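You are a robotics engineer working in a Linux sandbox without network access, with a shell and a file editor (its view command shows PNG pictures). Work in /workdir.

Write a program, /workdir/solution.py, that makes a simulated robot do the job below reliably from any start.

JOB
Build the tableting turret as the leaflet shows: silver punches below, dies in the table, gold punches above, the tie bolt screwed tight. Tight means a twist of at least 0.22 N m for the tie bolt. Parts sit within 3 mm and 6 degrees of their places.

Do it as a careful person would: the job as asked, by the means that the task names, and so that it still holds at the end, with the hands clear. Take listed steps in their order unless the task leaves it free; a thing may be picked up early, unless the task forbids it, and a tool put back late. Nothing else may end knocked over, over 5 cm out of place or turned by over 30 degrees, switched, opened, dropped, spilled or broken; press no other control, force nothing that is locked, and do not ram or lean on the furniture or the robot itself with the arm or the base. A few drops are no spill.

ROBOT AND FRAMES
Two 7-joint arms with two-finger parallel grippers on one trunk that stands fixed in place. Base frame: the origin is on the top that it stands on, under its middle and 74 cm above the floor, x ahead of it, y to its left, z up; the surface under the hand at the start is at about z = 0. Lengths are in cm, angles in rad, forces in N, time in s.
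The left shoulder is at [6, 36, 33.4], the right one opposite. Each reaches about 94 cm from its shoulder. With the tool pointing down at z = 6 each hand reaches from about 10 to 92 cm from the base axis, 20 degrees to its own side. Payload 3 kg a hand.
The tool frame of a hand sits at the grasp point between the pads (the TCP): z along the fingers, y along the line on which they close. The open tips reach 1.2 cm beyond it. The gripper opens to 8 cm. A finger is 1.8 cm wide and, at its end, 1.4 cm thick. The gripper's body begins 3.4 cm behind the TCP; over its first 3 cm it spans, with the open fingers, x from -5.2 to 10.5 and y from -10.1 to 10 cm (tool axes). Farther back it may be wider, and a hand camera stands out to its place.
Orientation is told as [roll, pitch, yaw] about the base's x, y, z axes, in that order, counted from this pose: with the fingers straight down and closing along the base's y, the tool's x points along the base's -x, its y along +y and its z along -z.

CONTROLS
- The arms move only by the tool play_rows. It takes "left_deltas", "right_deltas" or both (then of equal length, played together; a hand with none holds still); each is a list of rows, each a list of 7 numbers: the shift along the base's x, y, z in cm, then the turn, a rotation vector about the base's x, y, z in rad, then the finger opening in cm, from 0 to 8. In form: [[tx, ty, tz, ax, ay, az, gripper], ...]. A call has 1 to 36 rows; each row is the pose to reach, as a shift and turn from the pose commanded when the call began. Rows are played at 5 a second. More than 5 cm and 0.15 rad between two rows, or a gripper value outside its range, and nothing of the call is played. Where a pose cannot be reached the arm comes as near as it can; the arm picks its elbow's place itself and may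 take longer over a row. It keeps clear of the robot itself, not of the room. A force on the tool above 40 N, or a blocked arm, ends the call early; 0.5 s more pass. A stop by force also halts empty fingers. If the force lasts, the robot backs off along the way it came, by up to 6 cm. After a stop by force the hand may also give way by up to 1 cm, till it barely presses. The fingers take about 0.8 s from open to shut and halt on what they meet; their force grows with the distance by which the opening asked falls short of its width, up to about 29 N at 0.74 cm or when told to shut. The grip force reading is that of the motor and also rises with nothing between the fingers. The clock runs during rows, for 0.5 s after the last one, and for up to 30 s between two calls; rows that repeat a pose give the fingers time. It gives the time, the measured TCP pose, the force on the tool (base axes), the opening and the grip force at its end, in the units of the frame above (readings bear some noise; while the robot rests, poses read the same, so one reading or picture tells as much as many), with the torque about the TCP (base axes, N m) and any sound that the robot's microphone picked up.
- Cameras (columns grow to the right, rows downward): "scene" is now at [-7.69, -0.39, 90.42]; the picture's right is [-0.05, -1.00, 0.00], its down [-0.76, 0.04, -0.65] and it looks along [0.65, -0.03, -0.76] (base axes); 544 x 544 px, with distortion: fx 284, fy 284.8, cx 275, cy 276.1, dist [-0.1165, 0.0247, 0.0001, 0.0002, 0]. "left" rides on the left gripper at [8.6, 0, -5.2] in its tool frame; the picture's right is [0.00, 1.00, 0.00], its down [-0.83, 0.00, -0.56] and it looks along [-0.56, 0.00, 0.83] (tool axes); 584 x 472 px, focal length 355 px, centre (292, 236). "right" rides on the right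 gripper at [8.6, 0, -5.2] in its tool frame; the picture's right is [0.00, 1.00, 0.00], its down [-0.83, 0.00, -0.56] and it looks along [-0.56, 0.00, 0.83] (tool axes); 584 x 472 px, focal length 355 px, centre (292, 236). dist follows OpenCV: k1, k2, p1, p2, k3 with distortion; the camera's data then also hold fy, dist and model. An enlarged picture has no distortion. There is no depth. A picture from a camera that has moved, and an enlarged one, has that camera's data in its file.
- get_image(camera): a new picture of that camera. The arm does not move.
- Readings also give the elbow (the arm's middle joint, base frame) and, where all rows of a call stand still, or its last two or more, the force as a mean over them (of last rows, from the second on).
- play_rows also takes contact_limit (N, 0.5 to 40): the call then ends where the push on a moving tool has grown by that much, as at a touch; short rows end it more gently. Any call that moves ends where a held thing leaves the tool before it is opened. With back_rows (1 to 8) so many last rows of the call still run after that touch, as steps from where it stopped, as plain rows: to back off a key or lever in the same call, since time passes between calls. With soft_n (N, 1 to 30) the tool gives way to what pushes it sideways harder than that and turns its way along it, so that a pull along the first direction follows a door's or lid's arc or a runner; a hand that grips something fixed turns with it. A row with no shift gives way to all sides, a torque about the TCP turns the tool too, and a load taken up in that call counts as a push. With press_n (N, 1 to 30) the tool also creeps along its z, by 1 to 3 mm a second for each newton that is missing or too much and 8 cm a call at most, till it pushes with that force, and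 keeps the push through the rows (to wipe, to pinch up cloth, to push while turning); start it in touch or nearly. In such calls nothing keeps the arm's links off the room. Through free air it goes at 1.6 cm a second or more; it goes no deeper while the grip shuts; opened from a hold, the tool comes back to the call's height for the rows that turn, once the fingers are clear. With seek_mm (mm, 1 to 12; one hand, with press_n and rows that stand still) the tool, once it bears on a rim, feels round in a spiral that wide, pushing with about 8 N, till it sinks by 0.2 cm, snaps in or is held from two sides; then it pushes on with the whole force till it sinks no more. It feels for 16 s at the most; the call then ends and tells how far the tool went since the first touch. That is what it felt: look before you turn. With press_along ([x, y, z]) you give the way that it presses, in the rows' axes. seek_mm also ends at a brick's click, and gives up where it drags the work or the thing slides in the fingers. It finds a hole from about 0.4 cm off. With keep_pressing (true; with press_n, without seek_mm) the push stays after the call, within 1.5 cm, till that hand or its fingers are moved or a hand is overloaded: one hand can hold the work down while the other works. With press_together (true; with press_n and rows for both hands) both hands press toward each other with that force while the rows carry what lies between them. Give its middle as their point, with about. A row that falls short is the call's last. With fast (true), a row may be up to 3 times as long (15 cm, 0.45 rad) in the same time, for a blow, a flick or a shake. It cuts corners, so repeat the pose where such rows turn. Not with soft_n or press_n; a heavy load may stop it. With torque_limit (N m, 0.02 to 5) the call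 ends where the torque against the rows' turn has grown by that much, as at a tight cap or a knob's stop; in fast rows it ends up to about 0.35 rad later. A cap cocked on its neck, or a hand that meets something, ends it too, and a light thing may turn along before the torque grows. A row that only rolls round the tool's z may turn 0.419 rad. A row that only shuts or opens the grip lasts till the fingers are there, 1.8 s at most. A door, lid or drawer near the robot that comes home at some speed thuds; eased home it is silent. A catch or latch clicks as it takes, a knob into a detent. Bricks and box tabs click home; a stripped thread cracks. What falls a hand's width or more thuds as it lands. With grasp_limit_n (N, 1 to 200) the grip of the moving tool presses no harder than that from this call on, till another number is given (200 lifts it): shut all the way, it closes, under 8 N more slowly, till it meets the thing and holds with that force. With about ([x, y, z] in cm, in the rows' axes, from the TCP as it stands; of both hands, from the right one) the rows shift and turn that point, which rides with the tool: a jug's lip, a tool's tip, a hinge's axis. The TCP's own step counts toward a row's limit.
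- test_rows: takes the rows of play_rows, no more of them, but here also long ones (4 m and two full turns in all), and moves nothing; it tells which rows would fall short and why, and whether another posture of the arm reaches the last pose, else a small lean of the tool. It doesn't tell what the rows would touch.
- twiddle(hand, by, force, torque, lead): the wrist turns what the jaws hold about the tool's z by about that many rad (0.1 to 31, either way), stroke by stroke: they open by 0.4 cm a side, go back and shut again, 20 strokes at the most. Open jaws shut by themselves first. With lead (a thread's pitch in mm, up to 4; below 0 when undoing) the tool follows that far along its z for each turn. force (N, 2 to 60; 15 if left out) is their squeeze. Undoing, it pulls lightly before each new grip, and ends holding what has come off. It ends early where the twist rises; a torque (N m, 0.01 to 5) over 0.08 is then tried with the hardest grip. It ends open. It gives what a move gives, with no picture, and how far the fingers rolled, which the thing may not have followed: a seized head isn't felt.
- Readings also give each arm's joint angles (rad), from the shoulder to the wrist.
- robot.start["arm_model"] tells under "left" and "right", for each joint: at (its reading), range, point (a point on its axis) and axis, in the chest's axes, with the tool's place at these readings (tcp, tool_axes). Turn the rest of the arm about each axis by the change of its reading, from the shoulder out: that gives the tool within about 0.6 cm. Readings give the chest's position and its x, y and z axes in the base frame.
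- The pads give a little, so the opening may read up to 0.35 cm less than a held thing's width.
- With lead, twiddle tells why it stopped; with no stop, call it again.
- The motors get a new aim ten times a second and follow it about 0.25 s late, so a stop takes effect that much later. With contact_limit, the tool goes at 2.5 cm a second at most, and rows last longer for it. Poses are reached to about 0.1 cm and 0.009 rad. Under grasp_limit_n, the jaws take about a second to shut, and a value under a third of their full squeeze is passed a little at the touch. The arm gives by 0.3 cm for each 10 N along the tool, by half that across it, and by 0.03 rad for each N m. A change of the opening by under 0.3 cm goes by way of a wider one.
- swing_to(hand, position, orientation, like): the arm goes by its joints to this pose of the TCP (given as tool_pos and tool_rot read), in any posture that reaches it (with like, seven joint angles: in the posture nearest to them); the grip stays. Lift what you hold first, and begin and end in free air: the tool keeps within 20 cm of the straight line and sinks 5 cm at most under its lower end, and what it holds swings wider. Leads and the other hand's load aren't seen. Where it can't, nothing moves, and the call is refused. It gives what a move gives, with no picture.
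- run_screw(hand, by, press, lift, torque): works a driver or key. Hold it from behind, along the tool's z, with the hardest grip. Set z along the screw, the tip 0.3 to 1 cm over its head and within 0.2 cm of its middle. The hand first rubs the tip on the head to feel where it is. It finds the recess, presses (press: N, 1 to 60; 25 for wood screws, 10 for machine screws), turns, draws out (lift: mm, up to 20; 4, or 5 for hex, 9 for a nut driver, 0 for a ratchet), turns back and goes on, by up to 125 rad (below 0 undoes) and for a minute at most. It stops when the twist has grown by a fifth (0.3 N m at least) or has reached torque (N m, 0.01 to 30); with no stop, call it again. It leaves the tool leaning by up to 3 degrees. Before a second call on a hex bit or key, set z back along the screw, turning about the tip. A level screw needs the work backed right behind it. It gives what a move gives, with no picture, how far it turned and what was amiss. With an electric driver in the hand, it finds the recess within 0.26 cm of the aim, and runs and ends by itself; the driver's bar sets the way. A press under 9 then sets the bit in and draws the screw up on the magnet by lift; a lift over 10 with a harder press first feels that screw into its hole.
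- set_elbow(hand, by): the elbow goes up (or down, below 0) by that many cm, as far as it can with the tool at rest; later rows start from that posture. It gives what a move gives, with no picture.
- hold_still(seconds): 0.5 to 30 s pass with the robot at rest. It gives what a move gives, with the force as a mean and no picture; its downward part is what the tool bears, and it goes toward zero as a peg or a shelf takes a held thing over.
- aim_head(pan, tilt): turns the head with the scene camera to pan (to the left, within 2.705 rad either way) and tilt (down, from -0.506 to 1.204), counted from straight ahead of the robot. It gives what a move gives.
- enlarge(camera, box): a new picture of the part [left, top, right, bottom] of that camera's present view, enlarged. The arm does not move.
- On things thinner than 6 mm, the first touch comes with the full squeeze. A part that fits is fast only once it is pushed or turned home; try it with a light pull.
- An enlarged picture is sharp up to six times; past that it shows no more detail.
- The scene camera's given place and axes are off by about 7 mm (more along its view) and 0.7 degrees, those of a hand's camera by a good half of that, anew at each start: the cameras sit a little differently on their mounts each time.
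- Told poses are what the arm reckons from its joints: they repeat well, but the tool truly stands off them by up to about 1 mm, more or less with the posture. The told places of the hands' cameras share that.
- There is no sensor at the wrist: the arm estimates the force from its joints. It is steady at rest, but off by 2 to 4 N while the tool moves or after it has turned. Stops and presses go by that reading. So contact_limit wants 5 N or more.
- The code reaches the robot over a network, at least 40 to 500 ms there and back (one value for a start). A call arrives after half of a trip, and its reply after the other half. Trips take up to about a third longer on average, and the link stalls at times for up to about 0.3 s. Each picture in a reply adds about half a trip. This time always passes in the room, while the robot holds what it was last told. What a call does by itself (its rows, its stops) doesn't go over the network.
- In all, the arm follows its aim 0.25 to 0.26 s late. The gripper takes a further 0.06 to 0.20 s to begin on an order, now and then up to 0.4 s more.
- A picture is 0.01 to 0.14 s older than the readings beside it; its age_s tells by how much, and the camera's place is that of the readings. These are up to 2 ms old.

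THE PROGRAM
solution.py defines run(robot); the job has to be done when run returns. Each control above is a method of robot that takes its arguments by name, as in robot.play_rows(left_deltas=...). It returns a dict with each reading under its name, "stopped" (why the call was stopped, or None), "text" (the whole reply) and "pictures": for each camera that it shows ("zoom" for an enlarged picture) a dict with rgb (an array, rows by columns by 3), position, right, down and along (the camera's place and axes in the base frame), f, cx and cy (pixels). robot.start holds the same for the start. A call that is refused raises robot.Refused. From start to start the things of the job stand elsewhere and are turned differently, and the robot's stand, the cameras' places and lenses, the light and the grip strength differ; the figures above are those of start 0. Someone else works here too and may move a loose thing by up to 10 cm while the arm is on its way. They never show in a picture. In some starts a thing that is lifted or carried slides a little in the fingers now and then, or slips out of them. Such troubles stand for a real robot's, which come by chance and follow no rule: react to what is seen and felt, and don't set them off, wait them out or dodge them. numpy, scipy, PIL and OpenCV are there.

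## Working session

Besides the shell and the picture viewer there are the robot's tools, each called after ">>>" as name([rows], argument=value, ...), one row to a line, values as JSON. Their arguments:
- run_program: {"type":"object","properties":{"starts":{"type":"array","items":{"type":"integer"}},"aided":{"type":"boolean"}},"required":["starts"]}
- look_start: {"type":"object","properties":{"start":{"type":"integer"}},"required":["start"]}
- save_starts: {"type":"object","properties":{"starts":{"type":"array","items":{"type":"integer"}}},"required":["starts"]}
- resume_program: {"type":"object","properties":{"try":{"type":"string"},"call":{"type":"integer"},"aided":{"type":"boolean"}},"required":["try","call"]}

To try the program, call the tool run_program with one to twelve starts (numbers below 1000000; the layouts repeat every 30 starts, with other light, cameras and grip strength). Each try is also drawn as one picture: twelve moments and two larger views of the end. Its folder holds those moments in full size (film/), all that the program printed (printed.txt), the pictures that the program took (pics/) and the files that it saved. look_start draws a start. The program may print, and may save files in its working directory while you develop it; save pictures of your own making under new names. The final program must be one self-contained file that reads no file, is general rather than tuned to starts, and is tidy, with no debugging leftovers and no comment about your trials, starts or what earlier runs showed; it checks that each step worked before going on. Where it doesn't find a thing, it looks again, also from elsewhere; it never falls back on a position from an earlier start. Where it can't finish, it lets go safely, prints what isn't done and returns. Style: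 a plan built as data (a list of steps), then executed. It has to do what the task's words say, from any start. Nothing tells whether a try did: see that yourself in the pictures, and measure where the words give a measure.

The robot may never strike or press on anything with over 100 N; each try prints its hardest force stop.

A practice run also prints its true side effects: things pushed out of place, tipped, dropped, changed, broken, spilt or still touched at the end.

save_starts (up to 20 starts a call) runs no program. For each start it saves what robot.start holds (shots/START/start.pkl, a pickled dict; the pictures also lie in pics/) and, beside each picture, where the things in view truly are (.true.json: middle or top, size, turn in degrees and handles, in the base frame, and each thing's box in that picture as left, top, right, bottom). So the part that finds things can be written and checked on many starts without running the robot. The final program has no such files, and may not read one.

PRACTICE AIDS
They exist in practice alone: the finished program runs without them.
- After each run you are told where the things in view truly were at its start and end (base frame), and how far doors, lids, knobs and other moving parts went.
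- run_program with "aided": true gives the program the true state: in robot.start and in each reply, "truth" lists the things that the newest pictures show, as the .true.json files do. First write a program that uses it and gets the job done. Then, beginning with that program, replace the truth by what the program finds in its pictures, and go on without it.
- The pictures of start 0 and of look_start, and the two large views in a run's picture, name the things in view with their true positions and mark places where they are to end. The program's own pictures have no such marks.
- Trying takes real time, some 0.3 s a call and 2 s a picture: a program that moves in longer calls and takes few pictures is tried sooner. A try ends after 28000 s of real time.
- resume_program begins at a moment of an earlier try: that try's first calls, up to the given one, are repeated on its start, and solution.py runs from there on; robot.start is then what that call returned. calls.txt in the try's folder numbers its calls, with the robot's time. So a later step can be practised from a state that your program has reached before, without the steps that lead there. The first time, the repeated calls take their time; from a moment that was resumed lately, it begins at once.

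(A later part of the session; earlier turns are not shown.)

```bash
cd /workdir && cat src/d_vision.py
```

```text
# ---------------------------------------------------------------- seeing

# How far a fit may move a thing: x, y, z and the turns about them.
ON_TABLE = np.array([3, 3, 1e-4, 1e-5, 1e-5, 0.3])
IN_HOLE = np.array([0.02, 0.02, 1, 1e-5, 1e-5, 0.02])
IN_HAND = np.array([0.01, 0.1, 0.5, 0.004, 0.08, 0.05])
FREE = np.array([1, 1, 1, 0.15, 0.15, 0.15])
LEANS = np.array([turn(angle * np.array([np.cos(a), np.sin(a), 0]))
                  for angle in np.arange(0, 0.33, 0.015) for a in around(int(1 + 360 * angle))])
MOUNT_ERROR = np.array([0.4, 0.4, 0.4, 0.007, 0.007, 0.007, 0.005])     # shift, turn, focal length
EDGE_STRENGTH = 5.0         # grey levels a pixel, summed over the colours, from which an edge counts


class Lens:
    """A hand camera: its place on the tool as told, and how it truly differs from that."""

    def __init__(self, told, tool):
        self.told_mount = inv(tool) @ camera_pose(told)
        self.f, self.centre = told["f"], np.array([told["cx"], told["cy"]])
        self.size = np.array(told["rgb"].shape[1::-1])
        self.error = np.zeros(7)

    @property
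    def offset(self):
        return pose(self.error[:3]) @ turn(self.error[3:6])

    @property
    def mount(self):
        return self.told_mount @ self.offset


def camera_pose(told):
    axes = np.array([told["right"], told["down"], told["along"]]).T
    return pose(told["position"], Rotation.from_matrix(axes).as_matrix())


class Picture:
    """A hand camera's picture, with its gradients and the part of it that the fingers leave free."""

    def __init__(self, told, lens, opening):
        self.lens, self.told_pose = lens, camera_pose(told)
        self.told_f, self.centre = told["f"], np.array([told["cx"], told["cy"]]) - 0.5
        self.rgb = cv2.GaussianBlur(np.asarray(told["rgb"], np.float32), (0, 0), 0.7)
        self.gx, self.gy = gradients(self.rgb)
        self.free = np.zeros(self.rgb.shape[:2], np.uint8)
        self.free[3:-3, 3:-3] = 1
        tool = self.told_pose @ inv(lens.told_mount)
        pad = [(x, y, z) for x in (-1.05, 1.05) for y in (-0.12, 1.55) for z in (-1.15, 1.35)]
        shank = [(x, y + out, z) for x in (-1.25, 1.25) for y in (0.7, 1.7) for out, z in ((0, -1), (1.3, -3.4))]
        for side in (-1, 1):
            for piece in (pad, shank):
                corners = self.project(apply(tool, (np.array(piece) + opening / 2 * Y) * [1, side, 1]))
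                cv2.fillConvexPoly(self.free, cv2.convexHull(corners.astype(np.int32)), 0)

    @property
    def pose(self):
        return self.told_pose @ self.lens.offset

    @property
    def eye(self):
        return self.pose[:3, 3]

    @property
    def f(self):
        return self.told_f * (1 + self.lens.error[6])

    @property
    def matrix(self):
        return np.array([[self.f, 0, self.centre[0]], [0, self.f, self.centre[1]], [0, 0, 1]]) @ inv(self.pose)[:3]

    def rays(self, pixels):
        return np.c_[(pixels - self.centre) / self.f, np.ones(len(pixels))]

    def project(self, points):
        matrix = self.matrix
        image = points @ matrix[:, :3].T + matrix[:, 3]
        return np.where(image[..., 2:] > 0.5, image[..., :2] / np.maximum(image[..., 2:], 0.5), -1e4)

    def sample(self, image, points):
        pixels = self.project(points).astype(np.float32)
        values = cv2.remap(image, pixels.reshape(len(points), -1, 2), None, cv2.INTER_LINEAR)
        return values.reshape(points.shape[:-1] + image.shape[2:])

    def edge_strength(self, points, ways):
        """How strongly the picture shows edges that run these ways at these points."""
        along = unit(self.project(points + 0.01 * ways) - self.project(points))
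        gx, gy = self.sample(self.gx, points), self.sample(self.gy, points)
        across = gx * along[..., 1:] - gy * along[..., :1]
        return np.sqrt((3 * across ** 2 - 2 * (gx ** 2 + gy ** 2)).sum(-1).clip(0))

    def hue(self, points):
        """The colour that most of these points show."""
        red, green, blue = self.sample(self.rgb, points).T + 8
        if np.mean(blue > 1.55 * red) > 0.55:
            return "blue"
        return "gold" if np.mean((red > 1.45 * blue) & (green > 1.25 * blue)) > 0.3 else "grey"

    def from_above(self, z, corner, cells, grid):
        """Edge directions, as doubled angles, on a grid that lies level at height z."""
        to_world = np.array([[grid, 0, corner[0]], [0, grid, corner[1]], [0, 0, z], [0, 0, 1]])
        warp = self.matrix @ to_world
        flags = cv2.INTER_LINEAR | cv2.WARP_INVERSE_MAP
        blur = 0.45 * grid * self.told_f / max(self.eye[2] - z, 5)
        flat = cv2.warpPerspective(cv2.GaussianBlur(self.rgb, (0, 0), blur), warp, cells, flags=flags)
        seen = cv2.erode(cv2.warpPerspective(self.free, warp, cells, flags=flags), np.ones((3, 3), np.uint8))
        seen &= warp[2, 0] * np.arange(cells[0]) + warp[2, 1] * np.arange(cells[1])[:, None] + warp[2, 2] > 0
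        gx, gy = gradients(flat)
        doubled = ((gx + 1j * gy) ** 2).sum(-1)
        return seen * doubled / ((gx ** 2 + gy ** 2).sum(-1) + (2 * EDGE_STRENGTH) ** 2)


def gradients(rgb):
    return cv2.Scharr(rgb, -1, 1, 0) / 32, cv2.Scharr(rgb, -1, 0, 1) / 32


def visible_edges(picture, thing, others):
    """The thing's edge points that the picture should show, their directions, and their share of all."""
    eye = picture.eye
    points, ways = thing.edges(eye)
    facing = ~thing.hides(points, eye, -0.15)
    keep = facing & (picture.sample(picture.free, points) > 0)
    for other in others:
        if other is not thing and keep.any():
            keep &= ~other.hides(points + 0.4 * unit(eye - points), eye, 0.05)
    return points[keep], ways[keep], keep.sum() / max(facing.sum(), 1)


def agreement(strength):
    return strength ** 3 / (strength ** 3 + EDGE_STRENGTH ** 3)


def support(picture, thing, others=()):
    """How well the picture bears out the thing's edges, and what share of them it can show."""
    points, ways, share = visible_edges(picture, thing, others)
    if len(points) < 8:
        return 0.0, 0.0
    across = unit(np.cross(points - picture.eye, ways))
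    near = points[:, None] + np.linspace(-0.06, 0.06, 5)[:, None] * across[:, None]
    return float(agreement(picture.edge_strength(near, ways[:, None]).max(1)).mean()), share


def scan(thing, poses, pictures, others=()):
    """Moves the thing to that one of these poses which the pictures bear out best."""
    moves, scores = poses @ inv(thing.pose), np.zeros(len(poses))
    for picture in pictures:
        points, ways, share = visible_edges(picture, thing, others)
        if share:
            turned = ways @ moves[:, :3, :3].transpose(0, 2, 1)
            scores += agreement(picture.edge_strength(apply(moves, points), turned)).sum(1)
    if scores.any():
        thing.pose = poses[scores.argmax()]


@dataclass
class Sighting:
    """Edge points of a thing, in its own frame, with the pixels at which a picture shows them."""
    picture: Picture
    thing: Thing
    points: np.ndarray
    ways: np.ndarray
    pixels: np.ndarray
    weights: np.ndarray


def sight(picture, thing, others, reach):
    """Looks across each visible edge of the thing for the edge in the picture. A list of one sighting, or none."""
    points, ways, _ = visible_edges(picture, thing, others)
    if len(points) < 8:
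        return []
    pixel = norm(points - picture.eye, axis=1).mean() / picture.told_f
    reach = max(reach, 1.5 * pixel)
    steps = np.linspace(-reach, reach, int(np.clip(4 * reach / pixel, 9, 80)))
    across = unit(np.cross(points - picture.eye, ways))
    strength = picture.edge_strength(points[:, None] + steps[:, None] * across[:, None], ways[:, None])
    strength = ndimage.gaussian_filter1d(strength, 0.8, axis=1)
    before, here, after = strength[:, :-2], strength[:, 1:-1], strength[:, 2:]
    merit = np.sqrt(here) * (here > before) * (here >= after) * np.exp(-(steps[1:-1] / reach) ** 2)
    best = np.arange(len(points)), merit.argmax(1)
    between = (after[best] - before[best]) / (4 * here[best] - 2 * before[best] - 2 * after[best] + 1e-6)
    offsets = steps[1:-1][best[1]] + between.clip(-1, 1) * (steps[1] - steps[0])
    weights = (merit[best] > 0) * here[best] ** 2 / (here[best] ** 2 + 2 * EDGE_STRENGTH ** 2)
    return [Sighting(picture, thing, apply(inv(thing.pose), points), ways @ thing.pose[:3, :3],
                     picture.project(points + offsets[:, None] * across), weights)]


def adjust(sightings, width, freedom, lenses=()):
    """Moves the sighted things, and corrects the given lenses, so that the edges meet their pixels."""
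    things = list(dict.fromkeys(s.thing for s in sightings))
    first = 6 * len(things)
    spread = np.concatenate([freedom] * len(things) + [MOUNT_ERROR] * len(lenses))
    gone = np.concatenate([np.zeros(first)] + [lens.error for lens in lenses])
    rows, offsets = [], []
    for s in sightings:
        points, camera = apply(s.thing.pose, s.points), s.picture.pose
        across = unit(np.cross(points - s.picture.eye, s.ways @ s.thing.pose[:3, :3].T))
        seen, way = apply(inv(camera), points), across @ camera[:3, :3]
        offsets.append((way * s.picture.rays(s.pixels)).sum(1) * seen[:, 2])
        row, k = np.zeros((len(points), len(gone))), 6 * things.index(s.thing)
        row[:, k:k + 6] = np.c_[across, np.cross(points - s.thing.middle, across)]
        if s.picture.lens in lenses:
            k = first + 7 * lenses.index(s.picture.lens)
            row[:, k:k + 7] = np.c_[-way, np.cross(way, seen), (way * seen)[:, :2].sum(1)]
        rows.append(row)
    rows, offsets, weights = np.vstack(rows), np.concatenate(offsets), np.concatenate([s.weights for s in sightings])
    step = np.zeros(len(gone))
    for scale in (1.0, 0.6, 0.4, 0.4):
        trust = weights / (1 + ((offsets - rows @ step) / (scale * width)) ** 2) / 0.15 ** 2
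        step = np.linalg.solve((rows.T * trust) @ rows + np.diag(spread ** -2),
                               rows.T @ (trust * offsets) - gone / spread ** 2)
    for thing, move in zip(things, step[:first].reshape(-1, 6)):
        thing.pose = pose(thing.middle + move[:3]) @ turn(move[3:]) @ pose(-thing.middle) @ thing.pose
    for lens, change in zip(lenses, step[first:].reshape(-1, 7)):
        lens.error = lens.error + change


def fit(thing, pictures, others=(), reach=0.5, freedom=ON_TABLE):
    """Moves the thing onto its edges in the pictures, and notes and returns how well they bear it out."""
    for width in np.geomspace(reach, 0.1, 5):
        sightings = [s for picture in pictures for s in sight(picture, thing, others, width)]
        if sightings:
            adjust(sightings, width, freedom)
    scores, shares = np.array([support(picture, thing, others) for picture in pictures]).T
    thing.support = scores @ shares / max(shares.sum(), 1e-6) * min(1, 2 * shares.max())
    return thing.support


def fit_nearby(thing, pictures, others, reach):
    """A twin of the thing, fitted to the pictures within this reach of it."""
    twin, others = replace(thing), [other for other in others if other is not thing]
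    step = reach / np.ceil(reach / 0.15)
    moves = shifts(X, -reach, reach, step)[:, None] @ shifts(Y, -reach, reach, step)
    scan(twin, moves.reshape(-1, 4, 4) @ twin.pose, pictures, others)
    fit(twin, pictures, others, 0.25)
    return twin


def fit_lengthwise(rod, pictures, others, freedom=ON_TABLE):
    """Settles what the sides of a rod leave open: where along them it lies, and which way round."""
    side = unit(np.cross(rod.pose[:3, 2], Z + 1e-3 * X))
    half_turns = [Z, side] if freedom[3] > 0.01 else [Z]
    twins = [replace(rod, pose=pose(rod.middle) @ turn(np.pi * axis) @ pose(-rod.middle) @ rod.pose)
             for axis in [0 * Z] + half_turns]
    for twin in twins:
        scan(twin, twin.pose @ shifts(Z, -4, 4, 0.1), pictures, others)
        fit(twin, pictures, others, 0.25, freedom)
    best = max(twins, key=lambda twin: twin.support)
    rod.pose, rod.support = best.pose, best.support


def fit_freely(thing, pictures, others):
    """A twin of the thing that may lean, or lie higher up on the lines of sight of the first picture."""
    twin, eye = replace(thing), pictures[0].eye
    if thing.kind in RODS and thing.upright:
        scan(twin, np.r_[thing.pose @ LEANS, thing.pose @ pose(13 * Z) @ LEANS @ pose(-13 * Z)], pictures, others)
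    else:
        ends = apply(thing.pose, [0 * Z, thing.kind.height * Z])
        rays, poses = (eye - ends) / (eye - ends)[:, 2:], []
        for slope in np.arange(-3, 3.1, 0.15) if thing.kind in RODS else [0]:
            first, last = ends + rays * (abs(slope) + np.array([[slope], [-slope]]))
            sloped = pose((first + last) / 2) @ turn(np.cross(thing.pose[:3, 2], unit(last - first)))
            poses += list(shifts(rays.mean(0), -0.6, 9, 0.2) @ sloped @ pose(-thing.middle) @ thing.pose)
        scan(twin, np.array(poses), pictures, others)
    fit(twin, pictures, others, 0.5, FREE)
    if thing.kind in RODS and not thing.upright:
        fit_lengthwise(twin, pictures, others, FREE)
    return twin


def fit_in_hole(thing, pictures, others):
    """A twin of the thing, fitted as it can slide in its hole."""
    twin = replace(thing)
    scan(twin, shifts(Z, -0.6, thing.place.depth + 0.5, 0.05) @ twin.pose, pictures, others)
    fit(twin, pictures, others, 0.2, IN_HOLE)
    return twin


def fit_in_hand(thing, tool, picture, others):
    """A twin of a held thing, fitted as it can slide down and swing between the fingers."""
    across, up = tool[:3, 1], thing.pose[:3, 2]
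    pinch = thing.pose[:3, 3] + up * min((tool - thing.pose)[:3, 3] @ up, thing.kind.height - 0.5)
    frame = pose(pinch, np.transpose([np.cross(across, up), across, up]))
    view = copy(picture)
    view.told_pose = inv(frame) @ picture.told_pose
    held, *others = (replace(other, pose=inv(frame) @ other.pose) for other in [thing, *others])
    twins = [replace(held, pose=turn(angle * Y) @ pose(-slide * Z) @ held.pose)
             for slide in (0, 0.4, 0.8) for angle in (0, -0.05, 0.05, -0.11, 0.11, -0.2, 0.2)]
    best = max(twins, key=lambda twin: fit(twin, [view], others, 0.3, IN_HAND) - 0.08 * deviation(twin, held.pose))
    return replace(best, pose=frame @ best.pose)


def candidates(kind, rest, picture, area, count):
    """Poses at which the main edges of a thing that rests so match the picture best."""
    model = Thing(kind, rest)
    points, ways = model.edges(1e3 * Z + 1e-3 * X)
    keep = ~model.hides(points, 1e3 * Z, -0.15) & (np.abs(ways[:, 2]) < 0.8)
    if model.upright:
        keep &= np.abs(points[:, 2] - rest[2, 3] - kind.face) < 0.1
    z, period = points[keep, 2].mean(), kind.period if model.upright else 2 * np.pi
    spots, marks = points[keep] @ [1, 1j, 0], -(unit(ways[keep, :2]) @ [1, 1j]) ** 2
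    if kind is LEAFLET:         # its foot is a line that ends, unlike a seam in the bench
        spots, marks = np.r_[spots, spots / 3 + 22 * np.sign(spots.real)], np.r_[marks, -marks / 2]
    corner, cells = area[0], tuple(cv2.getOptimalDFTSize(int(n)) for n in (area[1] - area[0]) / kind.grid)
    spectrum = fft.fft2(picture.from_above(z, corner, cells, kind.grid).astype(np.complex64))
    best, angles = np.zeros(spectrum.shape, np.float32), np.zeros(spectrum.shape, np.float32)
    for angle in np.arange(0, period + 1e-3, 2.2 * kind.grid / np.abs(spots).max()):
        cell = np.round(spots * np.exp(1j * angle) / kind.grid)
        kernel = np.zeros_like(spectrum)
        np.add.at(kernel, (cell.imag.astype(int), cell.real.astype(int)), marks * np.exp(2j * angle) / keep.sum())
        score = fft.ifft2(spectrum * fft.fft2(kernel).conj()).real
        angles[score > best] = angle
        best = np.maximum(best, score)
    peaks = np.argwhere((best == ndimage.maximum_filter(best, 11)) & (best > 0.12))
    peaks = sorted(peaks, key=lambda peak: -best[tuple(peak)])[:count]
    return [pose((*(corner + peak[::-1] * kind.grid), 0)) @ turn(angles[tuple(peak)] * Z) @ rest for peak in peaks]


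def skin(picture, thing, others):
    """Points on the thing that tell its colour."""
    points = visible_edges(picture, thing, others)[0]
    local = apply(inv(thing.pose), points)
    return apply(thing.pose, np.r_[local * [0.85, 0.85, 1], local * [0.45, 0.45, 1]])


def search(kind, rest, picture, area, others=(), count=8):
    """Things of this kind that the picture may show within the area."""
    found = []
    poses = candidates(kind, rest, picture, area, count)
    if kind in (LEAFLET, UPPER_RACK):
        poses += [T @ turn(np.pi * Z) for T in poses]
    for T in poses:
        thing = Thing(kind, T)
        if fit(thing, [picture], others, 3 * kind.grid * (2 if kind is LEAFLET else 1)) > 0.3:
            if kind in RODS and not thing.upright:
                fit_lengthwise(thing, [picture], others)
            if thing.support > 0.3 and picture.hue(skin(picture, thing, others)) in kind.hue:
                found.append(thing)
    return found
```

```bash
cd /workdir && cat src/g_scene.py
```

```text
# ---------------------------------------------------------------- keeping track of the things

VIEWS = np.array([turn(azimuth * Z) @ turn(tilt * Y) @ turn(roll * Z) @ DOWN for tilt in (0, 0.3, 0.55, 0.8)
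                  for azimuth in around(8 if tilt else 1) for roll in around(8)])
SWEEP = [np.array([x, y, 0]) for x, y in ((0, 24), (0, 0), (0, -24), (14, -36), (14, 36), (-14, 14), (-14, -14))]
SURE, LIKELY = 0.75, 0.55   # how well pictures have to bear a thing out
SEATED = 0.4                # a part that is seen this near to a place in a hole rests there


def area_round(point, reach):
    return np.clip([point[:2] - reach, point[:2] + reach], *BENCH)


def distinct(things):
    """The things in the order of their support, without those that stand where a surer one does."""
    kept = []
    for thing in sorted(things, key=lambda thing: -thing.support):
        if all(norm(thing.middle - other.middle) > 2.5 for other in kept):
            kept.append(thing)
    return kept


def clearance(thing, others):
    """The room between a part and the other things; below zero if they overlap."""
    centres = apply(thing.pose, thing.kind.balls[:, :3])
    return min((other.distance(centres) - thing.kind.balls[:, 3]).min() for other in others if other is not thing)


class Scene:
    """What stands on the bench, and the looking that keeps this up to date."""

    def __init__(self, robot):
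        self.things = [Thing(POLE, pose())]
        self.arms = [Arm(name, robot, self.things) for name in ("left", "right")]
        for arm, other in zip(self.arms, self.arms[::-1]):
            arm.other = other
            self.things.append(Thing(PEDESTAL, pose(arm.kinematics.shoulder * [1, 1, 0])))
        self.lost = []              # things that are not where they were
        self.zone = BENCH           # the part of the bench that belongs to this job

    def all(self, *kinds):
        return [thing for thing in self.things if thing.kind in kinds]

    def solid(self, *but):
        return [thing for thing in self.things if thing.kind not in (UNSEEN, BEHIND_LEAFLET) and thing not in but]

    def look(self, point, distance, earlier=(), slant=0.0):
        """A picture of a point from about this distance and slant, and from elsewhere than the earlier pictures."""
        ways = -VIEWS[:, :3, 2]
        bias = 2.5 * np.abs(np.arccos(ways[:, 2].clip(0, 1)) - slant)
        for picture in earlier:
            bias += 4 * np.exp(-(norm(ways - unit(picture.eye - point), axis=1) / (0.3 + 0.4 * slant)) ** 2)
        for thing in self.solid(*self.lost):
            bias += 3 * thing.hides(point + distance * ways, point + Z, 0.3)
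        for reach in (distance, 1.3 * distance, 1.7 * distance):
            options = []
            for arm in self.arms:
                costs, postures = arm.rate_poses(pose(point) @ VIEWS @ pose(-reach * Z) @ inv(arm.lens.mount))
                options.append((np.min(costs + bias), arm, postures[np.argmin(costs + bias)]))
            cost, arm, posture = min(options, key=lambda option: option[0])
            if np.isfinite(cost):
                arm.travel(posture)
                return arm.picture()
        raise Trouble("no camera can be brought to look there")

    def close_ups(self, point):
        first = self.look(point, 26, (), 0.55)
        return [first, self.look(point, 26, [first], 0.55)]

    # -- the first look round

    def survey(self):
        """Finds the racks and the leaflet, calibrates the cameras on the racks, and finds the loose parts."""
        unseen = Thing(UNSEEN, pose(28 * Z))
        self.things[:] = self.all(POLE, PEDESTAL) + [unseen]
        for arm in self.arms:
            arm.lens.error = np.zeros(7)
            arm.line(pose(max(44 - arm.tool[2, 3], 0) * Z) @ arm.aim, 20)
        views = (self.look(BENCH.mean(0) @ [X, Y] + offset, 55) for offset in SWEEP)
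        overview = [next(views) for _ in range(3)]
        for kind, punch in STOCK.items():
            rack, = self.discover(kind, 1, BENCH, overview, views, self.judge_rack)
            self.things += [Thing(punch, slot.pose, slot) for slot in slots(rack, punch)]
        middle = np.mean([rack.pose[:3, 3] for rack in self.all(*STOCK)], axis=0)
        leaflet, = self.discover(LEAFLET, 1, area_round(middle, 22), overview, views,
                                 lambda guess, _: self.judge_apart(guess, overview))
        self.things.append(Thing(BEHIND_LEAFLET, leaflet.pose))
        unseen.pose = pose(15 * Z)

        middle -= 16 * leaflet.pose[:3, 1]
        self.zone, close_ups = area_round(middle, np.array([36, 60])), []
        views = (self.look(middle - offset, 46) for offset in SWEEP)
        for arm in self.arms[::-1]:
            overview.append(next(views))
            close_ups += self.circle_rack(arm)
        overview.append(next(views))
        self.calibrate(overview + close_ups, 2.0)
        fit(leaflet, overview, self.solid(), 1.5)
        for kind, count in ((BASE, 1), (TABLE, 1), (GUIDE, 1), (TRAY, 0), (DIE, 4), (BOLT, 1)):
            self.discover(kind, count, self.zone, overview, views,
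                          lambda guess, picture: self.judge_part(guess, picture, overview + close_ups))
        self.calibrate(overview + close_ups, 0.45)
        self.things.remove(unseen)

    def discover(self, kind, count, area, overview, views, judge):
        """Adds the things of a kind that the overview shows, taking more views until there are so many."""
        others, guesses, searched = self.solid(), [], 0
        while True:
            for picture in overview[searched:]:
                for rest in [lying(kind), pose()] if kind is BOLT else [pose()]:
                    guesses += [(guess, picture) for guess in search(kind, rest, picture, area, others, 5 + 2 * count)]
            for guess, picture in guesses:
                guess.support = judge(guess, picture)
            found, searched = [], len(overview)
            DEBUG(kind.name, [(t.middle.round(1).tolist(), round(np.degrees(heading(t.pose))), round(float(t.support), 2)) for t in distinct([g for g, _ in guesses])[:count + 2]])
            for guess in distinct([guess for guess, _ in guesses]):
                if guess.support > 0.6 and (not kind.stack or clearance(guess, others) > -1):
                    found.append(guess)
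            if len(found) >= count:
                self.things += found[:max(count, 1)]
                return found[:count]
            overview += [view for view in [next(views, None)] if view]
            if len(overview) == searched:
                raise Trouble(f"{count - len(found)} {kind.name} could not be found")

    def judge_rack(self, rack, picture):
        punches = [Thing(STOCK[rack.kind], slot.pose) for slot in slots(rack, STOCK[rack.kind])]
        stock = np.mean([fit(punch, [picture], [rack] + punches, 0.3) for punch in punches])
        return (0.7 * fit(rack, [picture], self.solid() + punches, 0.3) + 0.3 * stock) ** 2

    def judge_apart(self, thing, pictures):
        """How well the pictures bear a thing out if each of them may have it in a slightly different place."""
        twins = [fit_nearby(thing, [picture], self.solid(), 1.2) for picture in pictures]
        shares = [visible_edges(picture, thing, self.solid())[2] + 1e-6 for picture in pictures]
        return np.average([twin.support for twin in twins], weights=shares)

    def judge_part(self, part, picture, pictures):
        if part.kind is BOLT and part.upright:
            top = pose(apply(part.pose, [BOLT.height * Z])[0])
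            scan(part, top @ LEANS @ pose(-BOLT.height * Z), pictures, self.solid())
            return fit(part, pictures, self.solid(), 0.3, FREE)
        if part.kind is DIE and any(tray.distance(part.pose[None, :3, 3] + 0.1 * Z) < 0 for tray in self.all(TRAY)):
            ray = picture.eye - part.middle
            part.pose = pose(TRAY_FLOOR * ray / ray[2]) @ part.pose
        return fit(part, pictures, self.solid(), 0.4)

    def circle_rack(self, arm):
        """Pictures of a rack from several sides and heights."""
        rounds = []
        for rack in self.all(*STOCK):
            way = rack.middle - arm.kinematics.shoulder
            rounds.append(arm.rate_poses(np.array([
                pose(rack.pose[:3, 3] + z * Z) @ turn((np.arctan2(way[1], way[0]) + arm.side * angle) * Z) @ DOWN
                for angle, z in ((1.6, 24), (0, 24), (-1.6, 24), (-3.1, 24), (-3.1, 38))])))
        costs, postures = min(rounds, key=lambda option: option[0].clip(0, 3).sum())
        pictures = []
        for posture in postures[np.isfinite(costs)]:
            arm.travel(posture)
            pictures.append(arm.picture())
        return pictures

    def calibrate(self, pictures, reach):
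        """Corrects the cameras' mounts and the things' places until all pictures agree."""
        sightings, others = [], self.solid()
        for picture in pictures:
            for thing in self.all(*STOCK, *PLATES, UPPER, LOWER):
                if visible_edges(picture, thing, others)[2] > 0.4 and (reach < 1 or thing.kind is not LOWER):
                    twin = fit_nearby(thing, [picture], others, reach)
                    if twin.support > 0.7:
                        sightings += [replace(s, thing=thing) for s in sight(picture, twin, self.solid(thing), 0.1)]
        if len(sightings) < 8:
            raise Trouble("the cameras could not be calibrated")
        for width in (3, 1, 0.3, 0.2):
            adjust(sightings, width, ON_TABLE, [arm.lens for arm in self.arms])
        DEBUG("calibrated", len(sightings), [(a.lens.error * [1, 1, 1, 100, 100, 100, 100]).round(2).tolist() for a in self.arms])

    # -- what sits where

    @property
    def base(self):
        return self.all(BASE)[0]

    def seated(self, *kinds):
        return [thing for kind in kinds for thing in self.all(kind) if thing.host is self.base]

    def vacant(self, kind, places):
        taken = [thing.place.pose for thing in self.all(kind) if thing.host and thing not in self.lost]
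        return [place for place in places if all(norm((place.pose - T)[:2, 3]) > 1 for T in taken)]

    def open_seats(self, kind):
        seat = SEATS[kind]
        return self.vacant(kind, [Place(pose(station + seat.height * Z), self.base, seat.depth)
                                  for station in (STATIONS if seat.count > 1 else [0 * Z])])

    def open_slots(self, kind):
        return self.vacant(kind, slots(self.all(SLOTS[kind][0])[0], kind)) if kind in SLOTS else []

    def group(self, thing):
        """The thing and all that sits together with it in the turret or a rack."""
        return [other for other in self.things if (other.host or other) is (thing.host or thing)]

    def shift(self, thing, new_pose):
        move = new_pose @ inv(thing.pose)
        for other in self.group(thing):
            other.pose = move @ other.pose

    # -- checking

    def confirm(self, thing, picture, reach):
        """Refines the place of a part that is about to be taken or has just been put on the bench."""
        twin = fit_nearby(thing, [picture], self.solid(), reach)
        DEBUG("   seen", r2(twin.support), "moved", r2(twin.middle - thing.middle), SPY.true(twin))
        if twin.support < 0.5:
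            raise Trouble(f"the {thing.kind.name} is not where it should be", *filter(None, [thing.host, thing]))
        if thing.upright and not thing.kind.period:
            twin.pose = pose(twin.middle - thing.middle) @ thing.pose
        thing.pose = twin.pose

    def confirm_host(self, host, pictures):
        """Refines the place of the turret or a rack, if the pictures show enough of it."""
        share = max(visible_edges(picture, host, self.solid())[2] for picture in pictures)
        twin = fit_nearby(host, pictures, self.solid(), 0.75 if share > 0.5 else 0.3)
        DEBUG("   host", r2(share), r2(twin.support), "moved", r2(twin.middle - host.middle), SPY.true(twin))
        if twin.support > LIKELY:
            self.shift(host, twin.pose)
        elif share > 0.5:
            raise Trouble(f"the {host.kind.name} is not where it should be", host)

    def confirm_grip(self, arm, picture):
        """Tells whether the part is still held as it was taken, and corrects the hold if it has slid."""
        thing, others = arm.held, self.solid(arm.held)
        twin = fit_in_hand(thing, arm.tool, picture, others)
        gain = twin.support - fit(replace(thing), [picture], others, 0.12, 0.04 * FREE)
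        DEBUG("   held", SPY.true(thing), "grip", r2(deviation(twin, thing.pose)), r2(twin.support), r2(gain), "w", arm.width)
        if deviation(twin, thing.pose) < 0.55 or twin.support < SURE or gain < 0.08:
            return True
        thing.pose, arm.grip = twin.pose, inv(twin.pose) @ arm.tool
        arm.hold = replace(arm.hold, tool=arm.grip)
        return False

    def rests(self, part, pictures):
        """Whether the pictures show a part all the way down in its hole."""
        twin = fit_in_hole(part, pictures, self.solid(part))
        DEBUG("   rest", part.kind.name, r2(twin.support), "moved", r2(twin.middle - part.middle), SPY.true(part))
        return twin.support > 0.65 and deviation(twin, part.pose) < 0.3

    def confirm_rest(self, part, pictures):
        """Checks that a part rests in its hole, and looks closer if the pictures leave doubt."""
        place = part.place
        if not self.rests(part, pictures):
            self.find(part)
            if not part.host or deviation(part, place.pose) > SEATED:
                raise Trouble(f"the {part.kind.name} does not rest at its place")

    # -- finding again

    def find(self, *things):
        """Finds these things and all that are lost, looking where they should be and then ever farther off."""
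        self.lost += things
        while self.lost:
            thing, finds = self.lost[0], []
            for views, lead in self.leads(thing):
                if all(norm(lead.middle - spot) > 2.5 for spot, _ in finds):
                    with suppress(Trouble):
                        finds.append((lead.middle, self.examine(thing, lead)))
                if any(found.support > max(SURE - 0.02 * views, LIKELY) for _, found in finds):
                    break
            best = max((found for _, found in finds), key=lambda found: found.support, default=None)
            if not best or best.support < LIKELY:
                raise Trouble(f"the {thing.kind.name} could not be found")
            self.adopt(thing, best)
            self.lost = [other for other in self.lost if other is not thing]
            DEBUG("   found", thing.kind.name, r2(thing.middle), "lean", r2(np.degrees(lean(thing.pose))), bool(thing.host), SPY.true(thing))

    def leads(self, thing):
        """Things that may be the lost one, each with the number of views from above that it took."""
        yield 0, thing
        last = thing.middle * [1, 1, 0]
        spots = sorted(spots_in(BENCH + [[16, 16], [-16, -16]], 25.5), key=lambda spot: norm(spot - last))
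        pictures = []
        for spot in [last, last] + spots:
            with suppress(Trouble):
                pictures.append(self.look(spot, 45, pictures))
                for guess in distinct(self.guesses(thing, pictures[-1], spot, 26))[:2]:
                    if guess.support > 0.5:
                        yield len(pictures), guess

    def bystanders(self, thing):
        """The things that are known to be where they were, even if this one has moved."""
        return self.solid(*self.lost, *(self.group(thing) if thing.kind.period else []))

    def guesses(self, thing, picture, point, reach):
        """What looks like the thing, resting level on the bench or on another thing near this point."""
        kind, others = thing.kind, self.bystanders(thing)
        floors = [(0, area_round(point, reach))]
        if kind in (TABLE, GUIDE):
            floors.append((SEATS[kind].height, area_round(point, reach)))
        for other in self.all(TRAY, *PLATES, *STOCK) if kind is DIE else []:
            if norm((other.middle - point)[:2]) < reach + other.kind.radius:
                level = TRAY_FLOOR if other.kind is TRAY else other.pose[2, 3] + other.kind.face
                floors.append((level, area_round(other.middle, other.kind.radius + 2)))
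        rests = [pose()] if kind.period else [pose(), lying(kind)]
        return [guess for level, area in floors for rest in rests
                for guess in search(kind, pose(level * Z) @ rest, picture, area, others, 4)
                if self.has_room(guess, others)]

    def has_room(self, part, others):
        """Whether a part can be there, given that upright ones can reach into the holes of the plates and racks."""
        holes = self.open_seats(part.kind) + self.open_slots(part.kind) if part.kind in SEATS else []
        if part.upright and any(norm((part.pose - hole.pose)[:2, 3]) < 1 and (part.pose - hole.pose)[2, 3] > -1
                                for hole in holes):
            others = [other for other in others if other.kind is part.kind]
        centres = apply(part.pose, part.kind.balls[:, :3])
        return gaps(centres, part.kind.balls[:, 3], others).min(initial=0) > -0.7

    def examine(self, thing, lead):
        """The best account of the thing that two close views of a lead give."""
        kind, pictures, others = thing.kind, self.close_ups(lead.middle), self.bystanders(thing)
        guesses = [guess for picture in pictures for guess in self.guesses(thing, picture, lead.middle, 16)]
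        fits = distinct([fit_nearby(guess, pictures, others, 0.45) for guess in distinct(guesses)[:4] + [lead]])
        holes = self.open_seats(kind) + self.open_slots(kind) if kind in SEATS else []
        for hole in holes:
            if norm((hole.pose - lead.pose)[:2, 3]) < 12:
                part = Thing(kind, hole.pose, hole)
                fits += [part, fit_in_hole(part, pictures, others)]
        options = [(twin.support + 0.05, twin) for twin in fits]
        for twin in fits if kind in SEATS else []:
            for views in (pictures, pictures[::-1]):
                free = fit_freely(twin, views, others)
                options.append((free.support, free))
        DEBUG("   examined", r2(lead.middle, 1), [(r2(t.middle, 1), round(np.degrees(lean(t.pose))), r2(s)) for s, t in sorted(options, key=lambda o: -o[0])[:4]])
        options = [(merit, twin) for merit, twin in options if twin.support and self.has_room(twin, others)]
        return max(options, key=lambda option: option[0], default=(0, replace(lead, support=0)))[1]

    def adopt(self, thing, found):
        """Takes over where a thing was found; a plate that is still on the turret shows where that has gone."""
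        kind, T = thing.kind, found.pose
        if kind.period:
            spin = heading(thing.pose) - heading(T)
            T = T @ turn((spin - wrap(spin, kind.period)) * Z)
            level = pose(T[:3, 3] * [1, 1, 0] + thing.pose[2, 3] * Z) @ turn(heading(T) * Z)
            if kind not in SEATS or (thing.host and deviation(found, level) < SEATED):
                return self.shift(thing, level)
        thing.pose, thing.place = T, None
        for hole in self.open_seats(kind) + self.open_slots(kind):
            if deviation(thing, hole.pose) < SEATED:
                thing.pose, thing.place = hole.pose, hole
```

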